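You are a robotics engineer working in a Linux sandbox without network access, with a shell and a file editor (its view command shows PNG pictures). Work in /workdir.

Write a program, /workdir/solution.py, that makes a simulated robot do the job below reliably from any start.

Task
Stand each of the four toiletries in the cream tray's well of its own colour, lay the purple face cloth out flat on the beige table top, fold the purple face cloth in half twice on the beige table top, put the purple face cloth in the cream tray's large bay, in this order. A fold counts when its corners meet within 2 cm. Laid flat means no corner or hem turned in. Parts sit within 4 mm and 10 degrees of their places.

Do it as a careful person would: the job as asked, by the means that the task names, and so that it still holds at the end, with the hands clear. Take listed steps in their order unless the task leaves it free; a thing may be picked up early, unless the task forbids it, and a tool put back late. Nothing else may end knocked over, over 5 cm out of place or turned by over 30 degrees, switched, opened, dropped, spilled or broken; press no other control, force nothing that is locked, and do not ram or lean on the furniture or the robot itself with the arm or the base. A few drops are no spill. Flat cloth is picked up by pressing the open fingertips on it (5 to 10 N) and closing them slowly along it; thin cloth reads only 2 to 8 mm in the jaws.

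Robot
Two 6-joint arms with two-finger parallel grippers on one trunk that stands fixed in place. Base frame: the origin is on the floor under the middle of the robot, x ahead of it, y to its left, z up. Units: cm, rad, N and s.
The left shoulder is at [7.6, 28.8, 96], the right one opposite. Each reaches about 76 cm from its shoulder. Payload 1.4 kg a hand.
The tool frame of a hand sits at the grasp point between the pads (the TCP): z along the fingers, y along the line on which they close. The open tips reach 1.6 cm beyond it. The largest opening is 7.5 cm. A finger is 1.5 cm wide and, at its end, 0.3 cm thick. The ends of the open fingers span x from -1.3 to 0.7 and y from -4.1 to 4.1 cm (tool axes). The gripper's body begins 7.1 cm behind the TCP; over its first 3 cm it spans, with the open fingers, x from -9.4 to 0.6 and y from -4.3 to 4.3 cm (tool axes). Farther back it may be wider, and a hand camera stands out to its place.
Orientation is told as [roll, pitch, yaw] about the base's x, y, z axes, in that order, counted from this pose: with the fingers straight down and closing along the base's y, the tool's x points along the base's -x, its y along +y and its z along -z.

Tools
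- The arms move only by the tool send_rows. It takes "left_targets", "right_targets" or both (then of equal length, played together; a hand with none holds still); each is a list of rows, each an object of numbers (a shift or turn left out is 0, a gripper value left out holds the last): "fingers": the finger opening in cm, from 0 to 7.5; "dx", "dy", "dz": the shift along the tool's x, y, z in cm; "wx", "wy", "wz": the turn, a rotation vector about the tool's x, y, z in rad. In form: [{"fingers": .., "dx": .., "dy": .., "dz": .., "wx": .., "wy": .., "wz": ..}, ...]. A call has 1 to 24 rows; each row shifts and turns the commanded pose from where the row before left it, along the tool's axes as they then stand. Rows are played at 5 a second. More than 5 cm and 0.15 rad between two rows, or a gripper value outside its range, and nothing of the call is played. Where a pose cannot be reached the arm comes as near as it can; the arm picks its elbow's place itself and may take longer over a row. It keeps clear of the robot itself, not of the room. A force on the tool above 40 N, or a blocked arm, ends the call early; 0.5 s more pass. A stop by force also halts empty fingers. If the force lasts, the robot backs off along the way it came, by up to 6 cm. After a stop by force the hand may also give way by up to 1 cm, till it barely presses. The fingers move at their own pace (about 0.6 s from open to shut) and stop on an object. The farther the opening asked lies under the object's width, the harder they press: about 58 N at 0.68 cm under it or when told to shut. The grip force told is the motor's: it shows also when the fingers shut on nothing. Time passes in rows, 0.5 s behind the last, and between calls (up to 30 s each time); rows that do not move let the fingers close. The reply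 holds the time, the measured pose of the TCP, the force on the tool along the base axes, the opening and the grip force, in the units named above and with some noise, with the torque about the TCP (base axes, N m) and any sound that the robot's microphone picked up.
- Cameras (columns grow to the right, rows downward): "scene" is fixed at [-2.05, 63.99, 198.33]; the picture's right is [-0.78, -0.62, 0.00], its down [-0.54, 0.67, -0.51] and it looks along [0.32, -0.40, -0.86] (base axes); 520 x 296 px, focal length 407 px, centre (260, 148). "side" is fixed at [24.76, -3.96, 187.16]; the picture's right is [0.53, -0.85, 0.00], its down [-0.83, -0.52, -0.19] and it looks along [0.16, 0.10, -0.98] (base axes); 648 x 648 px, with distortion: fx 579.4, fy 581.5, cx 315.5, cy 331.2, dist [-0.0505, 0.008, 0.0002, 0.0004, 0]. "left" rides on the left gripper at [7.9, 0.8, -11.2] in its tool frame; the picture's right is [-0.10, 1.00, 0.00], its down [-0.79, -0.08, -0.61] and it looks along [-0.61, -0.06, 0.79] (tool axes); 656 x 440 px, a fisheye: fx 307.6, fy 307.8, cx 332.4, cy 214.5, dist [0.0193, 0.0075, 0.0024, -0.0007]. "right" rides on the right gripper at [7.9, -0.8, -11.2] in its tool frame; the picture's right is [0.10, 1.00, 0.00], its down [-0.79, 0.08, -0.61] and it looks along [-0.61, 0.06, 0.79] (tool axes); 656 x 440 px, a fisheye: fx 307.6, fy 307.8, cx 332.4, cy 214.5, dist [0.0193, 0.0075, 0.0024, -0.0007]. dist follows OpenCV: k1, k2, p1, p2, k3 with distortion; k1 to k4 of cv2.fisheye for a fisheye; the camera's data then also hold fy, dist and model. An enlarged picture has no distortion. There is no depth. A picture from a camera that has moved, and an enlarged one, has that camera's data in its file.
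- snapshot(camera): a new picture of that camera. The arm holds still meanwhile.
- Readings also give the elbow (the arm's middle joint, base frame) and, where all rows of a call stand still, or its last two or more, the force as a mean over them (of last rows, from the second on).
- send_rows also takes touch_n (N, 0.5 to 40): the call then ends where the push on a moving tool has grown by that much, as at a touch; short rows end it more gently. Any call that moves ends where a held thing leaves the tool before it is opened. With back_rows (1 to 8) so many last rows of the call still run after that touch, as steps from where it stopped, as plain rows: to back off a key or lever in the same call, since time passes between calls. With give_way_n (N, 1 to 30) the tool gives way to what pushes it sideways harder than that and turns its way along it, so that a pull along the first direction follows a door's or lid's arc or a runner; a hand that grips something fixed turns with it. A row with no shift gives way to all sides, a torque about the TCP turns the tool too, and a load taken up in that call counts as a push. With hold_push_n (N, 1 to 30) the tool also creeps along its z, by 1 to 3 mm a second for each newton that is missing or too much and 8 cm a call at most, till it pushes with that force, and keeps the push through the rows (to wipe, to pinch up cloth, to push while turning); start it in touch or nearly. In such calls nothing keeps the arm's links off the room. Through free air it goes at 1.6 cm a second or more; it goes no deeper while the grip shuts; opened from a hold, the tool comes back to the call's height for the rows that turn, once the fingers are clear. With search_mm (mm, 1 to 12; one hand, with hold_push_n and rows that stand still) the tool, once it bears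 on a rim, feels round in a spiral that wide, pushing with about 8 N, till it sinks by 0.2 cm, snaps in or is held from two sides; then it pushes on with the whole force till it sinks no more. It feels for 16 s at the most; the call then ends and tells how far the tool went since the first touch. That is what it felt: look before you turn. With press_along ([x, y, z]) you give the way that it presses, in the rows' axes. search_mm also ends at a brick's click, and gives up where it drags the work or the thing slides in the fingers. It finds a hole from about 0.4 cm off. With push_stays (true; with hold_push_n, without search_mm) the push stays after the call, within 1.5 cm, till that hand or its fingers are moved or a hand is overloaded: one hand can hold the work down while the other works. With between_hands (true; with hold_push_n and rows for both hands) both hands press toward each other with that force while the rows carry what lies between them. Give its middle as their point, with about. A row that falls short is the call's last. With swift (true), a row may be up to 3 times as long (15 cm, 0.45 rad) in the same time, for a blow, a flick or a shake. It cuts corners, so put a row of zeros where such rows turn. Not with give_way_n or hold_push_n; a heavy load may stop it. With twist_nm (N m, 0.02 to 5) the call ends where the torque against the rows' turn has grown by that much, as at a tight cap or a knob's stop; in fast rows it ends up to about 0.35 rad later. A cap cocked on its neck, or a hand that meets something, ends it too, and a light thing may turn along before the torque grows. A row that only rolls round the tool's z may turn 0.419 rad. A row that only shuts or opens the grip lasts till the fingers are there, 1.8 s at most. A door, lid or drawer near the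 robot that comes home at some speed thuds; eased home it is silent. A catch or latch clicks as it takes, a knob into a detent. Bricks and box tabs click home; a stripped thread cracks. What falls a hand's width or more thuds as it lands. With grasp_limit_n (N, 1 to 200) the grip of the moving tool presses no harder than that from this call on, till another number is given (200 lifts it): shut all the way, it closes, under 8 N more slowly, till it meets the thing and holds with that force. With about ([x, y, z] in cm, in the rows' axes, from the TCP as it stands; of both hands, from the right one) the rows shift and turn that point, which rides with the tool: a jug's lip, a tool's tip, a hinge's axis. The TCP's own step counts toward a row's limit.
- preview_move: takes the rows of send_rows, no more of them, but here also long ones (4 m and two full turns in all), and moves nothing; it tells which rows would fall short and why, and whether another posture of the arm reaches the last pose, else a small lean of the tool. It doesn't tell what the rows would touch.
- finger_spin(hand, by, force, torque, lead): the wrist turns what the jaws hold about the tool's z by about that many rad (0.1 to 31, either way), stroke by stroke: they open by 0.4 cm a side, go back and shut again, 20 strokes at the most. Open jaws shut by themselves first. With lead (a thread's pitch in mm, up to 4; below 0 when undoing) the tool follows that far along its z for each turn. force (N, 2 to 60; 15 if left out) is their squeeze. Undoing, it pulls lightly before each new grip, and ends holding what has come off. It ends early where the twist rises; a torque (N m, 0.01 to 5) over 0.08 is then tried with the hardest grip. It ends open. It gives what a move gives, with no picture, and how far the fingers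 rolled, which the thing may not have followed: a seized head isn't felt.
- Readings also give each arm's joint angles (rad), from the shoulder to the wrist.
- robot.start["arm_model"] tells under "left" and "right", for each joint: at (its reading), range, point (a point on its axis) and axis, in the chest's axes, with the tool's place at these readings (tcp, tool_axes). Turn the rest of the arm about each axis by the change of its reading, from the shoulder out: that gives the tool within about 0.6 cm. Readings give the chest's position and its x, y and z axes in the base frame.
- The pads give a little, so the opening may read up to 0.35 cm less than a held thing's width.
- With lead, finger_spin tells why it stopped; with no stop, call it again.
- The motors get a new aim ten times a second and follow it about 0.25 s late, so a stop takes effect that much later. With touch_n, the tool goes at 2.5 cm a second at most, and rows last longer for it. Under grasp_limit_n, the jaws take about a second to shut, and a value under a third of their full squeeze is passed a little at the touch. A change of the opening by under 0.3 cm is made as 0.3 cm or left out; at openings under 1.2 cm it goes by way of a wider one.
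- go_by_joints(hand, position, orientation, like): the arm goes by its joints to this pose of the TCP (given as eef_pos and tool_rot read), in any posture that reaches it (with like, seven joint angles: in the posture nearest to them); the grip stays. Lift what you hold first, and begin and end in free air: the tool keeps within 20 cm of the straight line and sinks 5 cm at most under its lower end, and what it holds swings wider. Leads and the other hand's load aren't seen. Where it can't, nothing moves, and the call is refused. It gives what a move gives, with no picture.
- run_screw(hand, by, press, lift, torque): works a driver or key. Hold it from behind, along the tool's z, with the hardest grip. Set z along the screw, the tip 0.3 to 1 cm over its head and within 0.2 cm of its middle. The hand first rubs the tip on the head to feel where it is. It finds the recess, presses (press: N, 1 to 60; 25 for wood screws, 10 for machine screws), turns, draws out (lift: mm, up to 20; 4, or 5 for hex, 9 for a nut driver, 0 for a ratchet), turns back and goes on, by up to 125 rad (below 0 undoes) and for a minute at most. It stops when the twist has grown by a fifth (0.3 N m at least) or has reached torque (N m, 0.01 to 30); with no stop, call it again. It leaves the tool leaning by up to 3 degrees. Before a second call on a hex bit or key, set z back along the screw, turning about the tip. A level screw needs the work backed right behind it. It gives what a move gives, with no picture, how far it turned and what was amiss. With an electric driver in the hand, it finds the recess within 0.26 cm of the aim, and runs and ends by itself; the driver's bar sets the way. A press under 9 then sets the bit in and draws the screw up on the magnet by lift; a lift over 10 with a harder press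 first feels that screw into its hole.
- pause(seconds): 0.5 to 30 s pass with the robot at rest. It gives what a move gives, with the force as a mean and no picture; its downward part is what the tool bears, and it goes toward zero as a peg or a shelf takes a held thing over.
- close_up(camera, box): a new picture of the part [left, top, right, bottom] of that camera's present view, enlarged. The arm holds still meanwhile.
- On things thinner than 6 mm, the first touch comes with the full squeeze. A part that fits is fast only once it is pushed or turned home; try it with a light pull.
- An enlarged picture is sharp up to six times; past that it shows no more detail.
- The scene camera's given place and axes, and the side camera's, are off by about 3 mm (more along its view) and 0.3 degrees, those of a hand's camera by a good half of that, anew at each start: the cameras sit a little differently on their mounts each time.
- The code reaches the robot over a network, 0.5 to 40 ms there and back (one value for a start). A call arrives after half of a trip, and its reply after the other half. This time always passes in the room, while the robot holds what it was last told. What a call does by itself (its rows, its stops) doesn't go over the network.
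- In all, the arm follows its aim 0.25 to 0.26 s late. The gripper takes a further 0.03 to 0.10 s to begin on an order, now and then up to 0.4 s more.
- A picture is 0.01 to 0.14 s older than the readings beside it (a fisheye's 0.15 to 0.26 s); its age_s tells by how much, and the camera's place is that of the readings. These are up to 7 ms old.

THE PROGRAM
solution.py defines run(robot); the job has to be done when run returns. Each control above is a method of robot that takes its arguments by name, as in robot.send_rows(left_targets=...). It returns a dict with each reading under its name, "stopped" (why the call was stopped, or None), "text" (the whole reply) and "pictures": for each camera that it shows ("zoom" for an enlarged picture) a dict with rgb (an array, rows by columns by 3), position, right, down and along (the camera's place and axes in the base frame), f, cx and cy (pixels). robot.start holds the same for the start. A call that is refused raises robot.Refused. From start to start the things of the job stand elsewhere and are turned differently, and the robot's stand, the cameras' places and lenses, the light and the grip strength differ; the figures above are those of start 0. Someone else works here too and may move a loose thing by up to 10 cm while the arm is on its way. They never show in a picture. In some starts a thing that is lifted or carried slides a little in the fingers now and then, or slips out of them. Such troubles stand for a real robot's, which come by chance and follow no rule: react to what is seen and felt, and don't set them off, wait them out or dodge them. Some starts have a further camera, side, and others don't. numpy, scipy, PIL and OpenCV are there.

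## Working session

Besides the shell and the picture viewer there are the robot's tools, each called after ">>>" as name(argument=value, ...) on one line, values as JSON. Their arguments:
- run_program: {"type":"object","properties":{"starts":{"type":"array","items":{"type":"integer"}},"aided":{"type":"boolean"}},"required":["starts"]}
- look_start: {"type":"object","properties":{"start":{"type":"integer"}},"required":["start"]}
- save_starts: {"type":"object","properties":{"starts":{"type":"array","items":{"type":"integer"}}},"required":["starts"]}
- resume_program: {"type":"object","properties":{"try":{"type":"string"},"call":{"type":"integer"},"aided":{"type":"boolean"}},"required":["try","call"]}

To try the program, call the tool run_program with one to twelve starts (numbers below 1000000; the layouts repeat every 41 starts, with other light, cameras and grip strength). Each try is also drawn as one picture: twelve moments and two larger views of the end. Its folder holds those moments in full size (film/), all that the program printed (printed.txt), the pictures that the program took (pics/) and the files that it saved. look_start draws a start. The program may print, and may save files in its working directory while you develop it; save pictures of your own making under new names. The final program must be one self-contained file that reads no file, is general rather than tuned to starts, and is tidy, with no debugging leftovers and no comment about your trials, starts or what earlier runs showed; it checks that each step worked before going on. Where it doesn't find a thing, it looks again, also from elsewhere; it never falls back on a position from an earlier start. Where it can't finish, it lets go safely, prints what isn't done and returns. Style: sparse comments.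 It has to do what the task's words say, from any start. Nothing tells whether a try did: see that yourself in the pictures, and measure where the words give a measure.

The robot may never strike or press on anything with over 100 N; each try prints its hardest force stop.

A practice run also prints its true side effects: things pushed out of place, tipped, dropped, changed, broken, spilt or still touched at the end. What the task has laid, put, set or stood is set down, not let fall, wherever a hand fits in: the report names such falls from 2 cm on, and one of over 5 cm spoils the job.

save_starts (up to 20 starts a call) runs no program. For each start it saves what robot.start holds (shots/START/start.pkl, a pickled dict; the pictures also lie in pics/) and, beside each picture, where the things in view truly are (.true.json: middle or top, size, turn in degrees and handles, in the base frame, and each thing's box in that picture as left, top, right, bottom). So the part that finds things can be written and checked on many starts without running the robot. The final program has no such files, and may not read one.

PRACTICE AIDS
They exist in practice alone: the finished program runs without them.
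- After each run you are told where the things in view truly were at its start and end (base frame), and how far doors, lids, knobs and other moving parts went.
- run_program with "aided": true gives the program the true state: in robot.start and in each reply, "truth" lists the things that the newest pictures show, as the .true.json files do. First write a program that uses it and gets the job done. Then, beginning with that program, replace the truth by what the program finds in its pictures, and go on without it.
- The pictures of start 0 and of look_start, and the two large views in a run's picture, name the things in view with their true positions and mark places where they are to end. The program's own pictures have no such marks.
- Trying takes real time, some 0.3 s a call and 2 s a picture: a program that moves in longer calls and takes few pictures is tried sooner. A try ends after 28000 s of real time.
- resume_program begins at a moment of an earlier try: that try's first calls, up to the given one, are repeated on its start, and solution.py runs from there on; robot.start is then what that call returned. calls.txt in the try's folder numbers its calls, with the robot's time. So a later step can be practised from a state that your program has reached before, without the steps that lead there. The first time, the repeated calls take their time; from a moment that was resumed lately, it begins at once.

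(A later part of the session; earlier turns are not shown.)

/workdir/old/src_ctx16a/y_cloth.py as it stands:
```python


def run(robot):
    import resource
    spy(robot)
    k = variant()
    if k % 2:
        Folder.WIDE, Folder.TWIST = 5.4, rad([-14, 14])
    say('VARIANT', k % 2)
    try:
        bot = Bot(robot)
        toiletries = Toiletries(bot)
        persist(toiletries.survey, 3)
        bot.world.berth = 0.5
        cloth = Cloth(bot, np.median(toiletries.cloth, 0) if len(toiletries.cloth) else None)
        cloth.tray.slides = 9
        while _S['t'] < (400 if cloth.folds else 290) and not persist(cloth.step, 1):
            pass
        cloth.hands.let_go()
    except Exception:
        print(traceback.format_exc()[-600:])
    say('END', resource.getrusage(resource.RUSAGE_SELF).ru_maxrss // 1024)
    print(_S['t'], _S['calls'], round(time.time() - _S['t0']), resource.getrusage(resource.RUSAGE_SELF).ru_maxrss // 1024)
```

>>> run_program(starts=[47,88,69,110,74,115,156,52,70,72], aided=true)

```text
start 47: the program ran to its end; ended at 155 s after 81 calls; force stops 0; side effects: none; picture: runs/077_start47/film.png
truly, at the start (base frame, cm): cream shower kit tray middle [43.0, 37.5, 75.7], turned -79.0 degrees; shower gel bottle middle [40.8, -32.5, 79.8], turned -90.0 degrees; shampoo bottle middle [40.9, -24.5, 79.3], turned -90.0 degrees; hand cream jar middle [32.9, -24.4, 76.9], turned -90.0 degrees; deodorant stick middle [32.8, -32.4, 78.1], turned -90.0 degrees; purple face cloth middle [61.6, -26.5, 75.9], its own corners [[61.2, -25.7, 74.2], [68.8, -16.4, 74.3], [60.4, -35.8, 74.3], [46.8, -27.6, 74.4]], 36% lying open; beige table top top [59.5, 18.0, 74.0], turned -90.0 degrees; cream tray's large bay top [42.2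, 41.7, 74.4], turned -79.0 degrees; red toiletry tray middle [36.9, -28.5, 74.6], turned -90.0 degrees; glass cleaner spray middle [42.8, -59.0, 99.0], turned -6.0 degrees; glass cleaner trigger middle [39.4, -58.6, 108.2], turned to -0.0 degrees (shut 0.0, open 20.0); sanitiser spray middle [55.8, -58.1, 99.0], turned -5.0 degrees; sanitiser trigger middle [52.4, -57.8, 108.2], turned to -0.0 degrees (shut 0.0, open 20.0)
truly, at the end (base frame, cm): cream shower kit tray middle [43.0, 37.5, 75.7], turned -79.0 degrees; shower gel bottle middle [40.8, -32.5, 79.8], turned -90.0 degrees; shampoo bottle middle [40.9, -24.5, 79.3], turned -90.0 degrees; hand cream jar middle [32.9, -24.4, 76.9], turned -90.0 degrees; deodorant stick middle [32.8, -32.4, 78.1], turned -90.0 degrees; purple face cloth middle [40.4, 6.0, 75.3], its own corners [[34.5, 11.2, 77.4], [34.3, 13.8, 76.4], [32.2, 13.4, 74.3], [38.8, 10.6, 74.3]], 29% lying open; beige table top top [59.5, 18.0, 74.0], turned -90.0 degrees; cream tray's large bay top [42.2, 41.7, 74.4], turned -79.0 degrees; leaflet middle [74.4, 28.7, 87.3], turned -87.0 degrees; red toiletry tray middle [36.9, -28.5, 74.6], turned -90.0 degrees
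truly, parts that move: glass cleaner trigger turns from 0 (shut) to 20 (open) degrees: -0 at the start, -0 to -0 on the way, -0 at the end; sanitiser trigger turns from 0 (shut) to 20 (open) degrees: -0 at the start, -0 to -0 on the way, -0 at the end; descaler trigger turns from 0 (shut) to 20 (open) degrees: -0 at the start, -0 to -0 on the way, -0 at the end; degreaser trigger turns from 0 (shut) to 20 (open) degrees: -0 at the start, -0 to -0 on the way, -0 at the end; bathroom cleaner trigger turns from 0 (shut) to 20 (open) degrees: -0 at the start, -0 to -0 on the way, -0 at the end
155.4 81 418

start 88: the program ran to its end; ended at 272 s after 146 calls; force stops 7, the hardest at 49 N; side effects: none; picture: runs/077_start88/film.png
truly, at the start (base frame, cm): cream shower kit tray middle [43.0, 37.5, 75.7], turned -79.0 degrees; shower gel bottle middle [40.8, -32.5, 79.8], turned -90.0 degrees; shampoo bottle middle [40.9, -24.5, 79.3], turned -90.0 degrees; hand cream jar middle [32.9, -24.4, 76.9], turned -90.0 degrees; deodorant stick middle [32.8, -32.4, 78.1], turned -90.0 degrees; purple face cloth middle [61.6, -26.5, 75.9], its own corners [[61.2, -25.7, 74.2], [68.8, -16.4, 74.3], [60.4, -35.8, 74.3], [46.8, -27.6, 74.4]], 36% lying open; beige table top top [59.5, 18.0, 74.0], turned -90.0 degrees; cream tray's large bay top [42.2, 41.7, 74.4], turned -79.0 degrees; red toiletry tray middle [36.9, -28.5, 74.6], turned -90.0 degrees; glass cleaner spray middle [42.8, -59.0, 99.0], turned -6.0 degrees; glass cleaner trigger middle [39.4, -58.6, 108.2], turned to -0.0 degrees (shut 0.0, open 20.0)
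truly, at the end (base frame, cm): cream shower kit tray middle [43.0, 37.5, 75.7], turned -79.0 degrees; shower gel bottle middle [40.8, -32.5, 79.8], turned -90.0 degrees; shampoo bottle middle [40.9, -24.5, 79.3], turned -90.0 degrees; hand cream jar middle [32.9, -24.4, 76.9], turned -90.0 degrees; deodorant stick middle [32.8, -32.4, 78.1], turned -90.0 degrees; purple face cloth middle [43.2, 2.6, 75.3], its own corners [[35.0, 6.8, 76.8], [37.5, 8.6, 76.2], [35.9, 7.3, 75.3], [33.2, 5.8, 74.6]], 30% lying open; beige table top top [59.5, 18.0, 74.0], turned -90.0 degrees; cream tray's large bay top [42.2, 41.7, 74.4], turned -79.0 degrees; glass cleaner trigger middle [39.4, -58.6, 108.2], turned to -0.0 degrees (shut 0.0, open 20.0); glass cleaner spray middle [42.8, -59.0, 99.0], turned -6.0 degrees; descaler trigger middle [40.1, -69.2, 108.2], turned to -0.0 degrees (shut 0.0, open 20.0); descaler spray middle [43.4, -68.5, 99.0], turned 13.0 degrees; red toiletry tray middle [36.9, -28.5, 74.6], turned -90.0 degrees; sanitiser trigger middle [52.4, -57.8, 108.2], turned to -0.0 degrees (shut 0.0, open 20.0); sanitiser spray middle [55.8, -58.1, 99.0], turned -5.0 degrees; degreaser trigger middle [53.0, -67.6, 108.2], turned to -0.0 degrees (shut 0.0, open 20.0)
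truly, parts that move: glass cleaner trigger turns from 0 (shut) to 20 (open) degrees: -0 at the start, -0 to -0 on the way, -0 at the end; sanitiser trigger turns from 0 (shut) to 20 (open) degrees: -0 at the start, -0 to -0 on the way, -0 at the end; descaler trigger turns from 0 (shut) to 20 (open) degrees: -0 at the start, -0 to -0 on the way, -0 at the end; bathroom cleaner trigger turns from 0 (shut) to 20 (open) degrees: -0 at the start, -0 to -0 on the way, -0 at the end; degreaser trigger turns from 0 (shut) to 20 (open) degrees: -0 at the start, -0 to -0 on the way, -0 at the end
272.0 146 852

start 69: the program ran to its end; ended at 283 s after 152 calls; force stops 7, the hardest at 49 N; side effects: none; picture: runs/077_start69/film.png
truly, at the start (base frame, cm): cream shower kit tray middle [46.8, 28.7, 75.7], turned -80.0 degrees; shower gel bottle middle [41.1, -41.6, 79.8], turned -87.0 degrees; shampoo bottle middle [40.7, -33.6, 79.3], turned -87.0 degrees; hand cream jar middle [32.7, -34.0, 76.9], turned -87.0 degrees; deodorant stick middle [33.1, -42.0, 78.1], turned -87.0 degrees; purple face cloth middle [67.5, -27.9, 75.9], its own corners [[68.3, -27.4, 74.2], [79.7, -24.4, 74.3], [61.7, -36.2, 74.3], [54.3, -20.8, 74.4]], 34% lying open; beige table top top [64.5, 13.0, 74.0], turned -90.0 degrees; cream tray's large bay top [46.0, 32.9, 74.4], turned -80.0 degrees; red toiletry tray middle [36.9, -37.8, 74.6], turned -87.0 degrees
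truly, at the end (base frame, cm): cream shower kit tray middle [46.8, 28.7, 75.7], turned -80.0 degrees; shower gel bottle middle [41.1, -41.6, 79.8], turned -87.0 degrees; shampoo bottle middle [40.7, -33.6, 79.3], turned -87.0 degrees; hand cream jar middle [32.7, -34.0, 76.9], turned -87.0 degrees; deodorant stick middle [33.1, -42.0, 78.1], turned -87.0 degrees; purple face cloth middle [38.6, -0.8, 75.6], its own corners [[34.1, 7.6, 74.3], [33.6, 5.2, 76.9], [34.1, 6.4, 76.4], [33.4, 7.4, 74.4]], 26% lying open; beige table top top [64.5, 13.0, 74.0], turned -90.0 degrees; cream tray's large bay top [46.1, 33.0, 74.4], turned -80.0 degrees; red toiletry tray middle [36.9, -37.8, 74.6], turned -87.0 degrees; glass cleaner trigger middle [44.4, -63.6, 108.2], turned to -0.0 degrees (shut 0.0, open 20.0); glass cleaner spray middle [47.8, -64.0, 99.0], turned -6.0 degrees; descaler spray middle [48.4, -73.5, 99.0], turned 13.0 degrees
truly, parts that move: glass cleaner trigger turns from 0 (shut) to 20 (open) degrees: -0 at the start, -0 to -0 on the way, -0 at the end; sanitiser trigger turns from 0 (shut) to 20 (open) degrees: -0 at the start, -0 to -0 on the way, -0 at the end; descaler trigger turns from 0 (shut) to 20 (open) degrees: -0 at the start, -0 to -0 on the way, -0 at the end; bathroom cleaner trigger turns from 0 (shut) to 20 (open) degrees: -0 at the start, -0 to -0 on the way, -0 at the end
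282.9 152 857

start 110: the program ran to its end; ended at 281 s after 140 calls; force stops 3, the hardest at 40 N; side effects: none; picture: runs/077_start110/film.png
truly, at the start (base frame, cm): cream shower kit tray middle [46.8, 28.7, 75.7], turned -80.0 degrees; shower gel bottle middle [41.1, -41.6, 79.8], turned -87.0 degrees; shampoo bottle middle [40.7, -33.6, 79.3], turned -87.0 degrees; hand cream jar middle [32.7, -34.0, 76.9], turned -87.0 degrees; deodorant stick middle [33.1, -42.0, 78.1], turned -87.0 degrees; purple face cloth middle [67.5, -27.9, 75.9], its own corners [[68.3, -27.4, 74.2], [79.7, -24.4, 74.3], [61.7, -36.2, 74.3], [54.3, -20.8, 74.4]], 34% lying open; beige table top top [64.5, 13.0, 74.0], turned -90.0 degrees; cream tray's large bay top [46.0, 32.9, 74.4], turned -80.0 degrees; red toiletry tray middle [36.9, -37.8, 74.6], turned -87.0 degrees; glass cleaner trigger middle [44.4, -63.6, 108.2], turned to -0.0 degrees (shut 0.0, open 20.0); glass cleaner spray middle [47.8, -64.0, 99.0], turned -6.0 degrees
truly, at the end (base frame, cm): cream shower kit tray middle [46.7, 28.8, 75.7], turned -80.0 degrees; shower gel bottle middle [41.1, -41.6, 79.8], turned -87.0 degrees; shampoo bottle middle [40.7, -33.6, 79.3], turned -87.0 degrees; hand cream jar middle [32.7, -34.0, 76.9], turned -87.0 degrees; deodorant stick middle [33.1, -42.0, 78.1], turned -87.0 degrees; purple face cloth middle [42.3, 1.5, 75.6], its own corners [[39.3, 6.7, 75.3], [34.3, 4.7, 76.3], [35.7, 7.3, 77.1], [36.4, 8.0, 74.3]], 25% lying open; beige table top top [64.5, 13.0, 74.0], turned -90.0 degrees; cream tray's large bay top [46.0, 33.0, 74.4], turned -80.0 degrees; red toiletry tray middle [36.9, -37.8, 74.6], turned -87.0 degrees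; glass cleaner trigger middle [44.4, -63.6, 108.2], turned to -0.0 degrees (shut 0.0, open 20.0); glass cleaner spray middle [47.8, -64.0, 99.0], turned -6.0 degrees; descaler trigger middle [45.1, -74.2, 108.2], turned to -0.0 degrees (shut 0.0, open 20.0); descaler spray middle [48.4, -73.5, 99.0], turned 13.0 degrees
truly, parts that move: glass cleaner trigger turns from 0 (shut) to 20 (open) degrees: -0 at the start, -0 to -0 on the way, -0 at the end; sanitiser trigger turns from 0 (shut) to 20 (open) degrees: -0 at the start, -0 to -0 on the way, -0 at the end; descaler trigger turns from 0 (shut) to 20 (open) degrees: -0 at the start, -0 to -0 on the way, -0 at the end; bathroom cleaner trigger turns from 0 (shut) to 20 (open) degrees: -0 at the start, -0 to -0 on the way, -0 at the end; degreaser trigger turns from 0 (shut) to 20 (open) degrees: -0 at the start, -0 to -0 on the way, -0 at the end
280.9 140 896

start 74: the program ran to its end; ended at 271 s after 145 calls; force stops 5, the hardest at 40 N; side effects: none; picture: runs/077_start74/film.png
truly, at the start (base frame, cm): cream shower kit tray middle [41.9, 42.3, 75.7], turned 73.0 degrees; shower gel bottle middle [34.7, -25.3, 79.8], turned -96.0 degrees; shampoo bottle middle [35.6, -17.3, 79.3], turned -96.0 degrees; hand cream jar middle [27.6, -16.5, 76.9], turned -96.0 degrees; deodorant stick middle [26.8, -24.5, 78.1], turned -96.0 degrees; purple face cloth middle [62.0, -15.3, 76.1], its own corners [[62.0, -15.1, 74.2], [73.0, -12.3, 74.3], [56.4, -25.1, 74.3], [49.7, -7.8, 74.4]], 33% lying open; beige table top top [59.5, 28.0, 74.0], turned -90.0 degrees; cream tray's large bay top [40.6, 38.1, 74.4], turned 73.0 degrees; red toiletry tray middle [31.2, -20.9,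 74.6], turned -96.0 degrees; glass cleaner spray middle [42.8, -49.0, 99.0], turned -6.0 degrees; sanitiser trigger middle [52.4, -47.8, 108.2], turned to -0.0 degrees (shut 0.0, open 20.0); sanitiser spray middle [55.8, -48.1, 99.0], turned -5.0 degrees
truly, at the end (base frame, cm): cream shower kit tray middle [41.9, 42.3, 75.7], turned 73.0 degrees; shower gel bottle middle [34.7, -25.3, 79.8], turned -96.0 degrees; shampoo bottle middle [35.6, -17.3, 79.3], turned -96.0 degrees; hand cream jar middle [27.6, -16.5, 76.9], turned -96.0 degrees; deodorant stick middle [26.8, -24.5, 78.1], turned -96.0 degrees; purple face cloth middle [39.8, 1.4, 75.5], its own corners [[34.3, 7.5, 74.3], [32.0, 6.2, 75.7], [33.2, 7.7, 74.8], [33.7, 8.6, 74.3]], 25% lying open; beige table top top [59.5, 28.0, 74.0], turned -90.0 degrees; cream tray's large bay top [40.6, 38.1, 74.4], turned 73.0 degrees; glass cleaner trigger middle [39.4, -48.6, 108.2], turned to -0.0 degrees (shut 0.0, open 20.0); glass cleaner spray middle [42.8, -49.0, 99.0], turned -6.0 degrees; descaler trigger middle [40.1, -59.2, 108.2], turned to -0.0 degrees (shut 0.0, open 20.0); red toiletry tray middle [31.2, -20.9, 74.6], turned -96.0 degrees; descaler spray middle [43.4, -58.5, 99.0], turned 13.0 degrees; toilet gel bottle middle [44.7, -68.9, 97.4], turned 15.0 degrees; sanitiser trigger middle [52.4, -47.8, 108.2], turned to -0.0 degrees (shut 0.0, open 20.0); degreaser trigger middle [53.0, -57.6, 108.2], turned to -0.0 degrees (shut 0.0, open 20.0)
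truly, parts that move: sanitiser trigger turns from 0 (shut) to 20 (open) degrees: -0 at the start, -0 to -0 on the way, -0 at the end; glass cleaner trigger turns from 0 (shut) to 20 (open) degrees: -0 at the start, -0 to -0 on the way, -0 at the end; descaler trigger turns from 0 (shut) to 20 (open) degrees: -0 at the start, -0 to -0 on the way, -0 at the end; degreaser trigger turns from 0 (shut) to 20 (open) degrees: -0 at the start, -0 to -0 on the way, -0 at the end; bathroom cleaner trigger turns from 0 (shut) to 20 (open) degrees: -0 at the start, -0 to -0 on the way, -0 at the end
271.0 145 885

start 115: the program ran to its end; ended at 181 s after 100 calls; force stops 0; side effects: none; picture: runs/077_start115/film.png
truly, at the start (base frame, cm): cream shower kit tray middle [41.9, 42.3, 75.7], turned 73.0 degrees; shower gel bottle middle [34.7, -25.3, 79.8], turned -96.0 degrees; shampoo bottle middle [35.6, -17.3, 79.3], turned -96.0 degrees; hand cream jar middle [27.6, -16.5, 76.9], turned -96.0 degrees; deodorant stick middle [26.8, -24.5, 78.1], turned -96.0 degrees; purple face cloth middle [62.0, -15.3, 76.1], its own corners [[62.0, -15.1, 74.2], [73.0, -12.3, 74.3], [56.4, -25.1, 74.3], [49.7, -7.8, 74.4]], 33% lying open; beige table top top [59.5, 28.0, 74.0], turned -90.0 degrees; cream tray's large bay top [40.6, 38.1, 74.4], turned 73.0 degrees; glass cleaner trigger middle [39.4, -48.6, 108.2], turned to -0.0 degrees (shut 0.0, open 20.0); glass cleaner spray middle [42.8, -49.0, 99.0], turned -6.0 degrees; descaler trigger middle [40.1, -59.2, 108.2], turned to -0.0 degrees (shut 0.0, open 20.0); descaler spray middle [43.4, -58.5, 99.0], turned 13.0 degrees; sanitiser trigger middle [52.4, -47.8, 108.2], turned to -0.0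 degrees (shut 0.0, open 20.0); sanitiser spray middle [55.8, -48.1, 99.0], turned -5.0 degrees; degreaser trigger middle [53.0, -57.6, 108.2], turned to -0.0 degrees (shut 0.0, open 20.0); toilet gel bottle middle [44.7, -68.9, 97.4], turned 15.0 degrees
truly, at the end (base frame, cm): cream shower kit tray middle [41.9, 42.3, 75.7], turned 73.0 degrees; shower gel bottle middle [34.7, -25.3, 79.8], turned -96.0 degrees; shampoo bottle middle [35.6, -17.3, 79.3], turned -96.0 degrees; hand cream jar middle [27.6, -16.5, 76.9], turned -96.0 degrees; deodorant stick middle [26.8, -24.5, 78.1], turned -96.0 degrees; purple face cloth middle [44.9, 5.1, 74.4], its own corners [[29.8, 19.4, 74.3], [58.8, 20.1, 74.3], [59.8, -8.7, 74.3], [36.5, -6.5, 74.4]], 97% lying open; beige table top top [59.5, 28.0, 74.0], turned -90.0 degrees; cream tray's large bay top [40.6, 38.1, 74.4], turned 73.0 degrees; leaflet middle [77.3, 37.9, 87.3], turned -101.0 degrees; red toiletry tray middle [31.2, -20.9, 74.6], turned -96.0 degrees; sanitiser spray middle [55.8, -48.1, 99.0], turned -5.0 degrees; bathroom cleaner spray middle [68.7, -47.2, 99.0], turned -8.0 degrees
truly, parts that move: glass cleaner trigger turns from 0 (shut) to 20 (open) degrees: -0 at the start, -0 to -0 on the way, -0 at the end; descaler trigger turns from 0 (shut) to 20 (open) degrees: -0 at the start, -0 to -0 on the way, -0 at the end; sanitiser trigger turns from 0 (shut) to 20 (open) degrees: -0 at the start, -0 to -0 on the way, -0 at the end; degreaser trigger turns from 0 (shut) to 20 (open) degrees: -0 at the start, -0 to -0 on the way, -0 at the end; bathroom cleaner trigger turns from 0 (shut) to 20 (open) degrees: -0 at the start, -0 to -0 on the way, -0 at the end
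181.5 100 550

start 156: the program ran to its end; ended at 278 s after 150 calls; force stops 5, the hardest at 40 N; side effects: none; picture: runs/077_start156/film.png
truly, at the start (base frame, cm): cream shower kit tray middle [41.9, 42.3, 75.7], turned 73.0 degrees; shower gel bottle middle [34.7, -25.3, 79.8], turned -96.0 degrees; shampoo bottle middle [35.6, -17.3, 79.3], turned -96.0 degrees; hand cream jar middle [27.6, -16.5, 76.9], turned -96.0 degrees; deodorant stick middle [26.8, -24.5, 78.1], turned -96.0 degrees; purple face cloth middle [62.0, -15.3, 76.1], its own corners [[62.0, -15.1, 74.2], [73.0, -12.3, 74.3], [56.4, -25.1, 74.3], [49.7, -7.8, 74.4]], 33% lying open; beige table top top [59.5, 28.0, 74.0], turned -90.0 degrees; cream tray's large bay top [40.6, 38.1, 74.4], turned 73.0 degrees; red toiletry tray middle [31.2, -20.9, 74.6], turned -96.0 degrees; glass cleaner trigger middle [39.4, -48.6, 108.2], turned to -0.0 degrees (shut 0.0, open 20.0); glass cleaner spray middle [42.8, -49.0, 99.0], turned -6.0 degrees
truly, at the end (base frame, cm): cream shower kit tray middle [41.9, 42.3, 75.7], turned 73.0 degrees; shower gel bottle middle [34.7, -25.3, 79.8], turned -96.0 degrees; shampoo bottle middle [35.6, -17.3, 79.3], turned -96.0 degrees; hand cream jar middle [27.6, -16.5, 76.9], turned -96.0 degrees; deodorant stick middle [26.8, -24.5, 78.1], turned -96.0 degrees; purple face cloth middle [42.9, 4.0, 75.4], its own corners [[37.3, 8.8, 74.3], [34.1, 5.4, 76.2], [34.5, 7.4, 75.0], [34.1, 8.3, 74.5]], 27% lying open; beige table top top [59.5, 28.0, 74.0], turned -90.0 degrees; cream tray's large bay top [40.6, 38.1, 74.4], turned 73.0 degrees; glass cleaner trigger middle [39.4, -48.6, 108.2], turned to -0.0 degrees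 (shut 0.0, open 20.0); glass cleaner spray middle [42.8, -49.0, 99.0], turned -6.0 degrees; descaler trigger middle [40.1, -59.2, 108.2], turned to -0.0 degrees (shut 0.0, open 20.0); descaler spray middle [43.4, -58.5, 99.0], turned 13.0 degrees; red toiletry tray middle [31.2, -20.9, 74.6], turned -96.0 degrees; toilet gel bottle middle [44.7, -68.9, 97.4], turned 15.0 degrees; sanitiser trigger middle [52.4, -47.8, 108.2], turned to -0.0 degrees (shut 0.0, open 20.0); degreaser trigger middle [53.0, -57.6, 108.2], turned to -0.0 degrees (shut 0.0, open 20.0)
truly, parts that move: glass cleaner trigger turns from 0 (shut) to 20 (open) degrees: -0 at the start, -0 to -0 on the way, -0 at the end; sanitiser trigger turns from 0 (shut) to 20 (open) degrees: -0 at the start, -0 to -0 on the way, -0 at the end; descaler trigger turns from 0 (shut) to 20 (open) degrees: -0 at the start, -0 to -0 on the way, -0 at the end; degreaser trigger turns from 0 (shut) to 20 (open) degrees: -0 at the start, -0 to -0 on the way, -0 at the end; bathroom cleaner trigger turns from 0 (shut) to 20 (open) degrees: -0 at the start, -0 to -0 on the way, -0 at the end
277.6 150 936

start 52: the program ran to its end; ended at 276 s after 143 calls; force stops 8, the hardest at 44 N; side effects: none; picture: runs/077_start52/film.png
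truly, at the start (base frame, cm): cream shower kit tray middle [48.0, 39.6, 75.7], turned 6.0 degrees; shower gel bottle middle [39.3, -31.5, 79.8], turned -101.0 degrees; shampoo bottle middle [40.9, -23.6, 79.3], turned -101.0 degrees; hand cream jar middle [33.1, -22.1, 76.9], turned -101.0 degrees; deodorant stick middle [31.5, -29.9, 78.1], turned -101.0 degrees; purple face cloth middle [64.1, -28.3, 75.8], its own corners [[64.4, -27.1, 74.2], [75.4, -22.6, 74.3], [61.1, -39.6, 73.5], [48.7, -23.3, 74.4]], 38% lying open; beige table top top [64.5, 23.0, 74.0], turned -90.0 degrees; cream tray's large bay top [43.7, 39.2, 74.4], turned 6.0 degrees; glass cleaner spray middle [47.8, -54.0, 99.0], turned -6.0 degrees; glass cleaner trigger middle [44.4, -53.6, 108.2], turned to -0.0 degrees (shut 0.0, open 20.0); descaler spray middle [48.4, -63.5, 99.0], turned 13.0 degrees; descaler trigger middle [45.1, -64.2, 108.2], turned to -0.0 degrees (shut 0.0, open 20.0); red toiletry tray middle [36.2, -26.8, 74.6], turned -101.0 degrees; sanitiser trigger middle [57.4, -52.8, 108.2], turned to -0.0 degrees (shut 0.0, open 20.0); sanitiser spray middle [60.8, -53.1, 99.0], turned -5.0 degrees; toilet gel bottle middle [49.7, -73.9, 97.4], turned 15.0 degrees
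truly, at the end (base frame, cm): cream shower kit tray middle [48.0, 39.9, 75.7], turned 5.0 degrees; shower gel bottle middle [39.3, -31.5, 79.8], turned -101.0 degrees; shampoo bottle middle [40.9, -23.6, 79.3], turned -101.0 degrees; hand cream jar middle [33.1, -22.1, 76.9], turned -101.0 degrees; deodorant stick middle [31.5, -29.9, 78.1], turned -101.0 degrees; purple face cloth middle [43.4, 0.8, 76.1], its own corners [[37.6, -1.7, 74.3], [39.0, 5.1, 77.3], [38.1, 7.4, 75.4], [31.0, -0.2, 74.3]], 24% lying open; beige table top top [64.5, 23.0, 74.0], turned -90.0 degrees; cream tray's large bay top [43.8, 39.5, 74.4], turned 5.0 degrees; glass cleaner trigger middle [44.4, -53.6, 108.2], turned to -0.0 degrees (shut 0.0, open 20.0); glass cleaner spray middle [47.8, -54.0, 99.0], turned -6.0 degrees; descaler trigger middle [45.1, -64.2, 108.2], turned to -0.0 degrees (shut 0.0, open 20.0); red toiletry tray middle [36.2, -26.8, 74.6], turned -101.0 degrees; descaler spray middle [48.4, -63.5, 99.0], turned 13.0 degrees; sanitiser trigger middle [57.4, -52.8, 108.2], turned to -0.0 degrees (shut 0.0, open 20.0); toilet gel bottle middle [49.7, -73.9, 97.4], turned 15.0 degrees
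truly, parts that move: glass cleaner trigger turns from 0 (shut) to 20 (open) degrees: -0 at the start, -0 to -0 on the way, -0 at the end; descaler trigger turns from 0 (shut) to 20 (open) degrees: -0 at the start, -0 to -0 on the way, -0 at the end; sanitiser trigger turns from 0 (shut) to 20 (open) degrees: -0 at the start, -0 to -0 on the way, -0 at the end; degreaser trigger turns from 0 (shut) to 20 (open) degrees: -0 at the start, -0 to -0 on the way, -0 at the end; bathroom cleaner trigger turns from 0 (shut) to 20 (open) degrees: -0 at the start, -0 to -0 on the way, -0 at the end
276.0 143 864

start 70: the program ran to its end; ended at 282 s after 146 calls; force stops 6, the hardest at 40 N; side effects: none; picture: runs/077_start70/film.png
truly, at the start (base frame, cm): cream shower kit tray middle [36.0, 52.0, 75.7], turned -80.0 degrees; shower gel bottle middle [30.1, -16.9, 79.8], turned -92.0 degrees; shampoo bottle middle [30.4, -8.9, 79.3], turned -92.0 degrees; hand cream jar middle [22.4, -8.6, 76.9], turned -92.0 degrees; deodorant stick middle [22.1, -16.6, 78.1], turned -92.0 degrees; purple face cloth middle [55.7, -5.7, 76.0], its own corners [[55.8, -4.8, 74.3], [66.9, -1.1, 74.3], [49.0, -18.3, 74.3], [42.4, 0.3, 74.4]], 35% lying open; beige table top top [54.5, 33.0, 74.0], turned -90.0 degrees; cream tray's large bay top [35.3, 56.2, 74.4], turned -80.0 degrees; red toiletry tray middle [26.3, -12.8, 74.6], turned -92.0 degrees; leaflet middle [71.3, 33.0, 87.3], turned -85.0 degrees; glass cleaner spray middle [37.8, -44.0, 99.0], turned -6.0 degrees; glass cleaner trigger middle [34.4, -43.6, 108.2], turned to -0.0 degrees (shut 0.0, open 20.0)
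truly, at the end (base frame, cm): cream shower kit tray middle [36.0, 52.0, 75.7], turned -80.0 degrees; shower gel bottle middle [30.1, -16.9, 79.8], turned -92.0 degrees; shampoo bottle middle [30.4, -8.9, 79.3], turned -92.0 degrees; hand cream jar middle [22.4, -8.6, 76.9], turned -92.0 degrees; deodorant stick middle [22.1, -16.6, 78.1], turned -92.0 degrees; purple face cloth middle [41.9, 0.4, 75.6], its own corners [[34.8, 5.6, 77.4], [35.1, 8.4, 76.7], [34.7, 7.9, 74.4], [36.9, 6.7, 74.3]], 27% lying open; beige table top top [54.5, 33.0, 74.0], turned -90.0 degrees; cream tray's large bay top [35.3, 56.2, 74.4], turned -80.0 degrees; glass cleaner trigger middle [34.4, -43.6, 108.2], turned to -0.0 degrees (shut 0.0, open 20.0); glass cleaner spray middle [37.8, -44.0, 99.0], turned -6.0 degrees; descaler trigger middle [35.2, -54.2, 108.2], turned to -0.0 degrees (shut 0.0, open 20.0); descaler spray middle [38.5, -53.5, 99.0], turned 13.0 degrees; red toiletry tray middle [26.3, -12.8, 74.6], turned -92.0 degrees; toilet gel bottle middle [39.7, -63.9, 97.4], turned 15.0 degrees; sanitiser trigger middle [47.4, -42.8, 108.2], turned to -0.0 degrees (shut 0.0, open 20.0); degreaser trigger middle [48.0, -52.6, 108.2], turned to -0.0 degrees (shut 0.0, open 20.0)
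truly, parts that move: glass cleaner trigger turns from 0 (shut) to 20 (open) degrees: -0 at the start, -0 to -0 on the way, -0 at the end; sanitiser trigger turns from 0 (shut) to 20 (open) degrees: -0 at the start, -0 to -0 on the way, -0 at the end; descaler trigger turns from 0 (shut) to 20 (open) degrees: -0 at the start, -0 to -0 on the way, -0 at the end; degreaser trigger turns from 0 (shut) to 20 (open) degrees: -0 at the start, -0 to -0 on the way, -0 at the end; bathroom cleaner trigger turns from 0 (shut) to 20 (open) degrees: -0 at the start, -0 to -0 on the way, -0 at the end
281.7 146 960

start 72: the program ran to its end; ended at 262 s after 154 calls; force stops 14, the hardest at 61 N; side effects: none; picture: runs/077_start72/film.png
truly, at the start (base frame, cm): cream shower kit tray middle [45.7, 47.8, 75.7], turned -4.0 degrees; shower gel bottle middle [44.1, -23.3, 79.8], turned -85.0 degrees; shampoo bottle middle [43.4, -15.3, 79.3], turned -85.0 degrees; hand cream jar middle [35.4, -16.1, 76.9], turned -85.0 degrees; deodorant stick middle [36.2, -24.0, 78.1], turned -85.0 degrees; purple face cloth middle [63.7, -15.6, 76.0], its own corners [[64.1, -15.1, 74.3], [75.5, -12.0, 74.3], [56.8, -24.5, 74.3], [51.2, -6.9, 74.4]], 37% lying open; beige table top top [64.5, 28.0, 74.0], turned -90.0 degrees; cream tray's large bay top [41.4, 48.1, 74.4], turned -4.0 degrees; glass cleaner trigger middle [44.4, -48.6, 108.2], turned to -0.0 degrees (shut 0.0, open 20.0); glass cleaner spray middle [47.8, -49.0, 99.0], turned -6.0 degrees; descaler trigger middle [45.1, -59.2, 108.2], turned to -0.0 degrees (shut 0.0, open 20.0); descaler spray middle [48.4, -58.5, 99.0], turned 13.0 degrees; sanitiser trigger middle [57.4, -47.8,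 108.2], turned to -0.0 degrees (shut 0.0, open 20.0); toilet gel bottle middle [49.7, -68.9, 97.4], turned 15.0 degrees; sanitiser spray middle [60.8, -48.1, 99.0], turned -5.0 degrees; degreaser trigger middle [58.0, -57.6, 108.2], turned to -0.0 degrees (shut 0.0, open 20.0)
truly, at the end (base frame, cm): cream shower kit tray middle [45.7, 47.8, 75.7], turned -4.0 degrees; shower gel bottle middle [44.1, -23.3, 79.8], turned -85.0 degrees; shampoo bottle middle [43.4, -15.3, 79.3], turned -85.0 degrees; hand cream jar middle [35.4, -16.1, 76.9], turned -85.0 degrees; deodorant stick middle [36.2, -24.0, 78.1], turned -85.0 degrees; purple face cloth middle [42.0, -0.1, 75.5], its own corners [[32.3, -2.2, 74.6], [32.9, 4.7, 74.3], [34.9, 6.4, 74.3], [37.6, 7.7, 74.9]], 30% lying open; beige table top top [64.5, 28.0, 74.0], turned -90.0 degrees; cream tray's large bay top [41.4, 48.1, 74.4], turned -4.0 degrees; red toiletry tray middle [39.8, -19.7, 74.6], turned -85.0 degrees; glass cleaner trigger middle [44.4, -48.6, 108.2], turned to -0.0 degrees (shut 0.0, open 20.0); glass cleaner spray middle [47.8, -49.0, 99.0], turned -6.0 degrees; descaler trigger middle [45.1, -59.2, 108.2], turned to -0.0 degrees (shut 0.0, open 20.0); descaler spray middle [48.4, -58.5, 99.0], turned 13.0 degrees; toilet gel bottle middle [49.7, -68.9, 97.4], turned 15.0 degrees; sanitiser trigger middle [57.4, -47.8, 108.2], turned to -0.0 degrees (shut 0.0, open 20.0); degreaser trigger middle [58.0, -57.6, 108.2], turned to -0.0 degrees (shut 0.0, open 20.0)
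truly, parts that move: glass cleaner trigger turns from 0 (shut) to 20 (open) degrees: -0 at the start, -0 to -0 on the way, -0 at the end; descaler trigger turns from 0 (shut) to 20 (open) degrees: -0 at the start, -0 to -0 on the way, -0 at the end; sanitiser trigger turns from 0 (shut) to 20 (open) degrees: -0 at the start, -0 to -0 on the way, -0 at the end; degreaser trigger turns from 0 (shut) to 20 (open) degrees: -0 at the start, -0 to -0 on the way, -0 at the end; bathroom cleaner trigger turns from 0 (shut) to 20 (open) degrees: -0 at the start, -0 to -0 on the way, -0 at the end
261.8 154 814
```

```bash
cd /workdir; ls runs | tail -12; wc -l src/*.py; cat src/y_cloth.py
```

```text
076_start446
076_start448
077_start110
077_start115
077_start156
077_start47
077_start52
077_start69
077_start70
077_start72
077_start74
077_start88
   168 src/a_geo.py
   146 src/b_view.py
   383 src/c_world.py
   143 src/d_find.py
   195 src/e_arm.py
   175 src/f_bot.py
   340 src/g_toiletries.py
   117 src/h_outline.py
   285 src/i_hands.py
   168 src/j_cloth.py
   233 src/k_fold.py
   251 src/l_job.py
    28 src/m_run.py
   234 src/x_trace.py
    24 src/y_bottles.py
    62 src/y_cloth.py
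    39 src/y_flat.py
   124 src/y_fold.py
    23 src/y_full.py
    14 src/y_lab.py
    10 src/y_smoke.py
  3162 total


SC = dict(A=Scoop(2.7, 4.6, 7.2, rad([17, 24]), 1.0, 0.3), B=Scoop(2.7, 5.4, 7.2, rad([17, 43]), 1.0, 0.3), C=Scoop(2.7, 6.2, 7.2, rad([12, 33]), 0.6, 0.3),
          D=Scoop(2.7, 6.4, 7.2, rad([17, 24]), 0.7, 0.3), E=Scoop(2.7, 7.4, 7.2, rad([18, 36]), 0.6, 0.3))


def in_tool(arm):
    return ((corners() - arm.tip) @ arm.pose[1] * [1, 1, -1]).round(1).tolist()


def stack_trial(cloth, kind):
    bot, hands, stower = cloth.bot, cloth.hands, cloth.stower
    say('STACK', kind, 'spread', spread4()[-1], cs())
    if kind is None or spread4()[-1] > 6.5:
        return
    sc = hands.SCOOPS[4] = SC[kind]
    mid = np.array(_S['T']['purple face cloth']['centre'][:2])
    inward = unit(mid - corners()[:, :2].mean(0))
    edge = corners()[:, :2].mean(0) - 0.7 * inward
    options = [(*stower.taking(arm, side, edge, inward), arm) for arm, side in itertools.product(bot.arms, (1, -1))]
    cost, R, arm = min(options, key=lambda x: x[0] + 0.3 * (x[2] is bot.right))
    say('PLAN', arm.name, [round(float(x[0]), 2) for x in options], edge, inward)
    if not np.isfinite(cost):
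        raise Trouble('no plan')
    bot.make_way(arm, edge)
    hands.scoop(arm, edge, inward, R, 4)
    say(' TOOK', arm.opening, in_tool(arm), 'slid', round(float((np.array(_S['T']['purple face cloth']['centre'][:2]) - mid) @ inward), 1))
    at, R = arm.tip[:2], rolled(R, inward, rad(30))
    end = np.array([34.5, 8.0]) + 5 * inward
    top = at + 7 * inward
    hands.carry({arm: [by_tip(lifted(at + s * inward, z), R) for s, z in stower.LIFT] + [by_tip(lifted(top + [0, dy], 98), R) for dy in (9, -3)]}, 4.0, 1)
    say(' HUNG', arm.opening, in_tool(arm))
    hands.carry({arm: [by_tip(lifted(end + s * inward, z - 0.4), R) for s, z in stower.LAY]}, 2.0, 1)
    hands.slip_out(arm, -3.5 * inward, 5.0)


def run(robot):
    spy(robot)
    k = variant()
    say('VARIANT', k)
    try:
        bot = Bot(robot)
        toiletries = Toiletries(bot)
        persist(toiletries.survey, 3)
        bot.world.berth = 0.5
        cloth = Cloth(bot, np.median(toiletries.cloth, 0) if len(toiletries.cloth) else None)
        cloth.tray.slides = 9
        real, places = cloth.even, cloth.folder.fold_places
        cloth.even = lambda o: real(o) or True
        cloth.folder.fold_places = lambda y, dy: [p for p in places(y, dy) if p[2] == 1]
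        while _S['t'] < (220 if cloth.folds else 170) and cloth.folds < 2:
            persist(cloth.step, 1)
        if cloth.folds == 2:
            for j in range(9):
                if _S['t'] < 262:
                    persist(lambda: stack_trial(cloth, 'BCEDA'[(j + k) % 5]), 1)
                    cloth.hands.let_go()
            stack_trial(cloth, None)
        cloth.hands.let_go()
    except Exception:
        print(traceback.format_exc()[-600:])
    print(_S['t'], _S['calls'], round(time.time() - _S['t0']))
```

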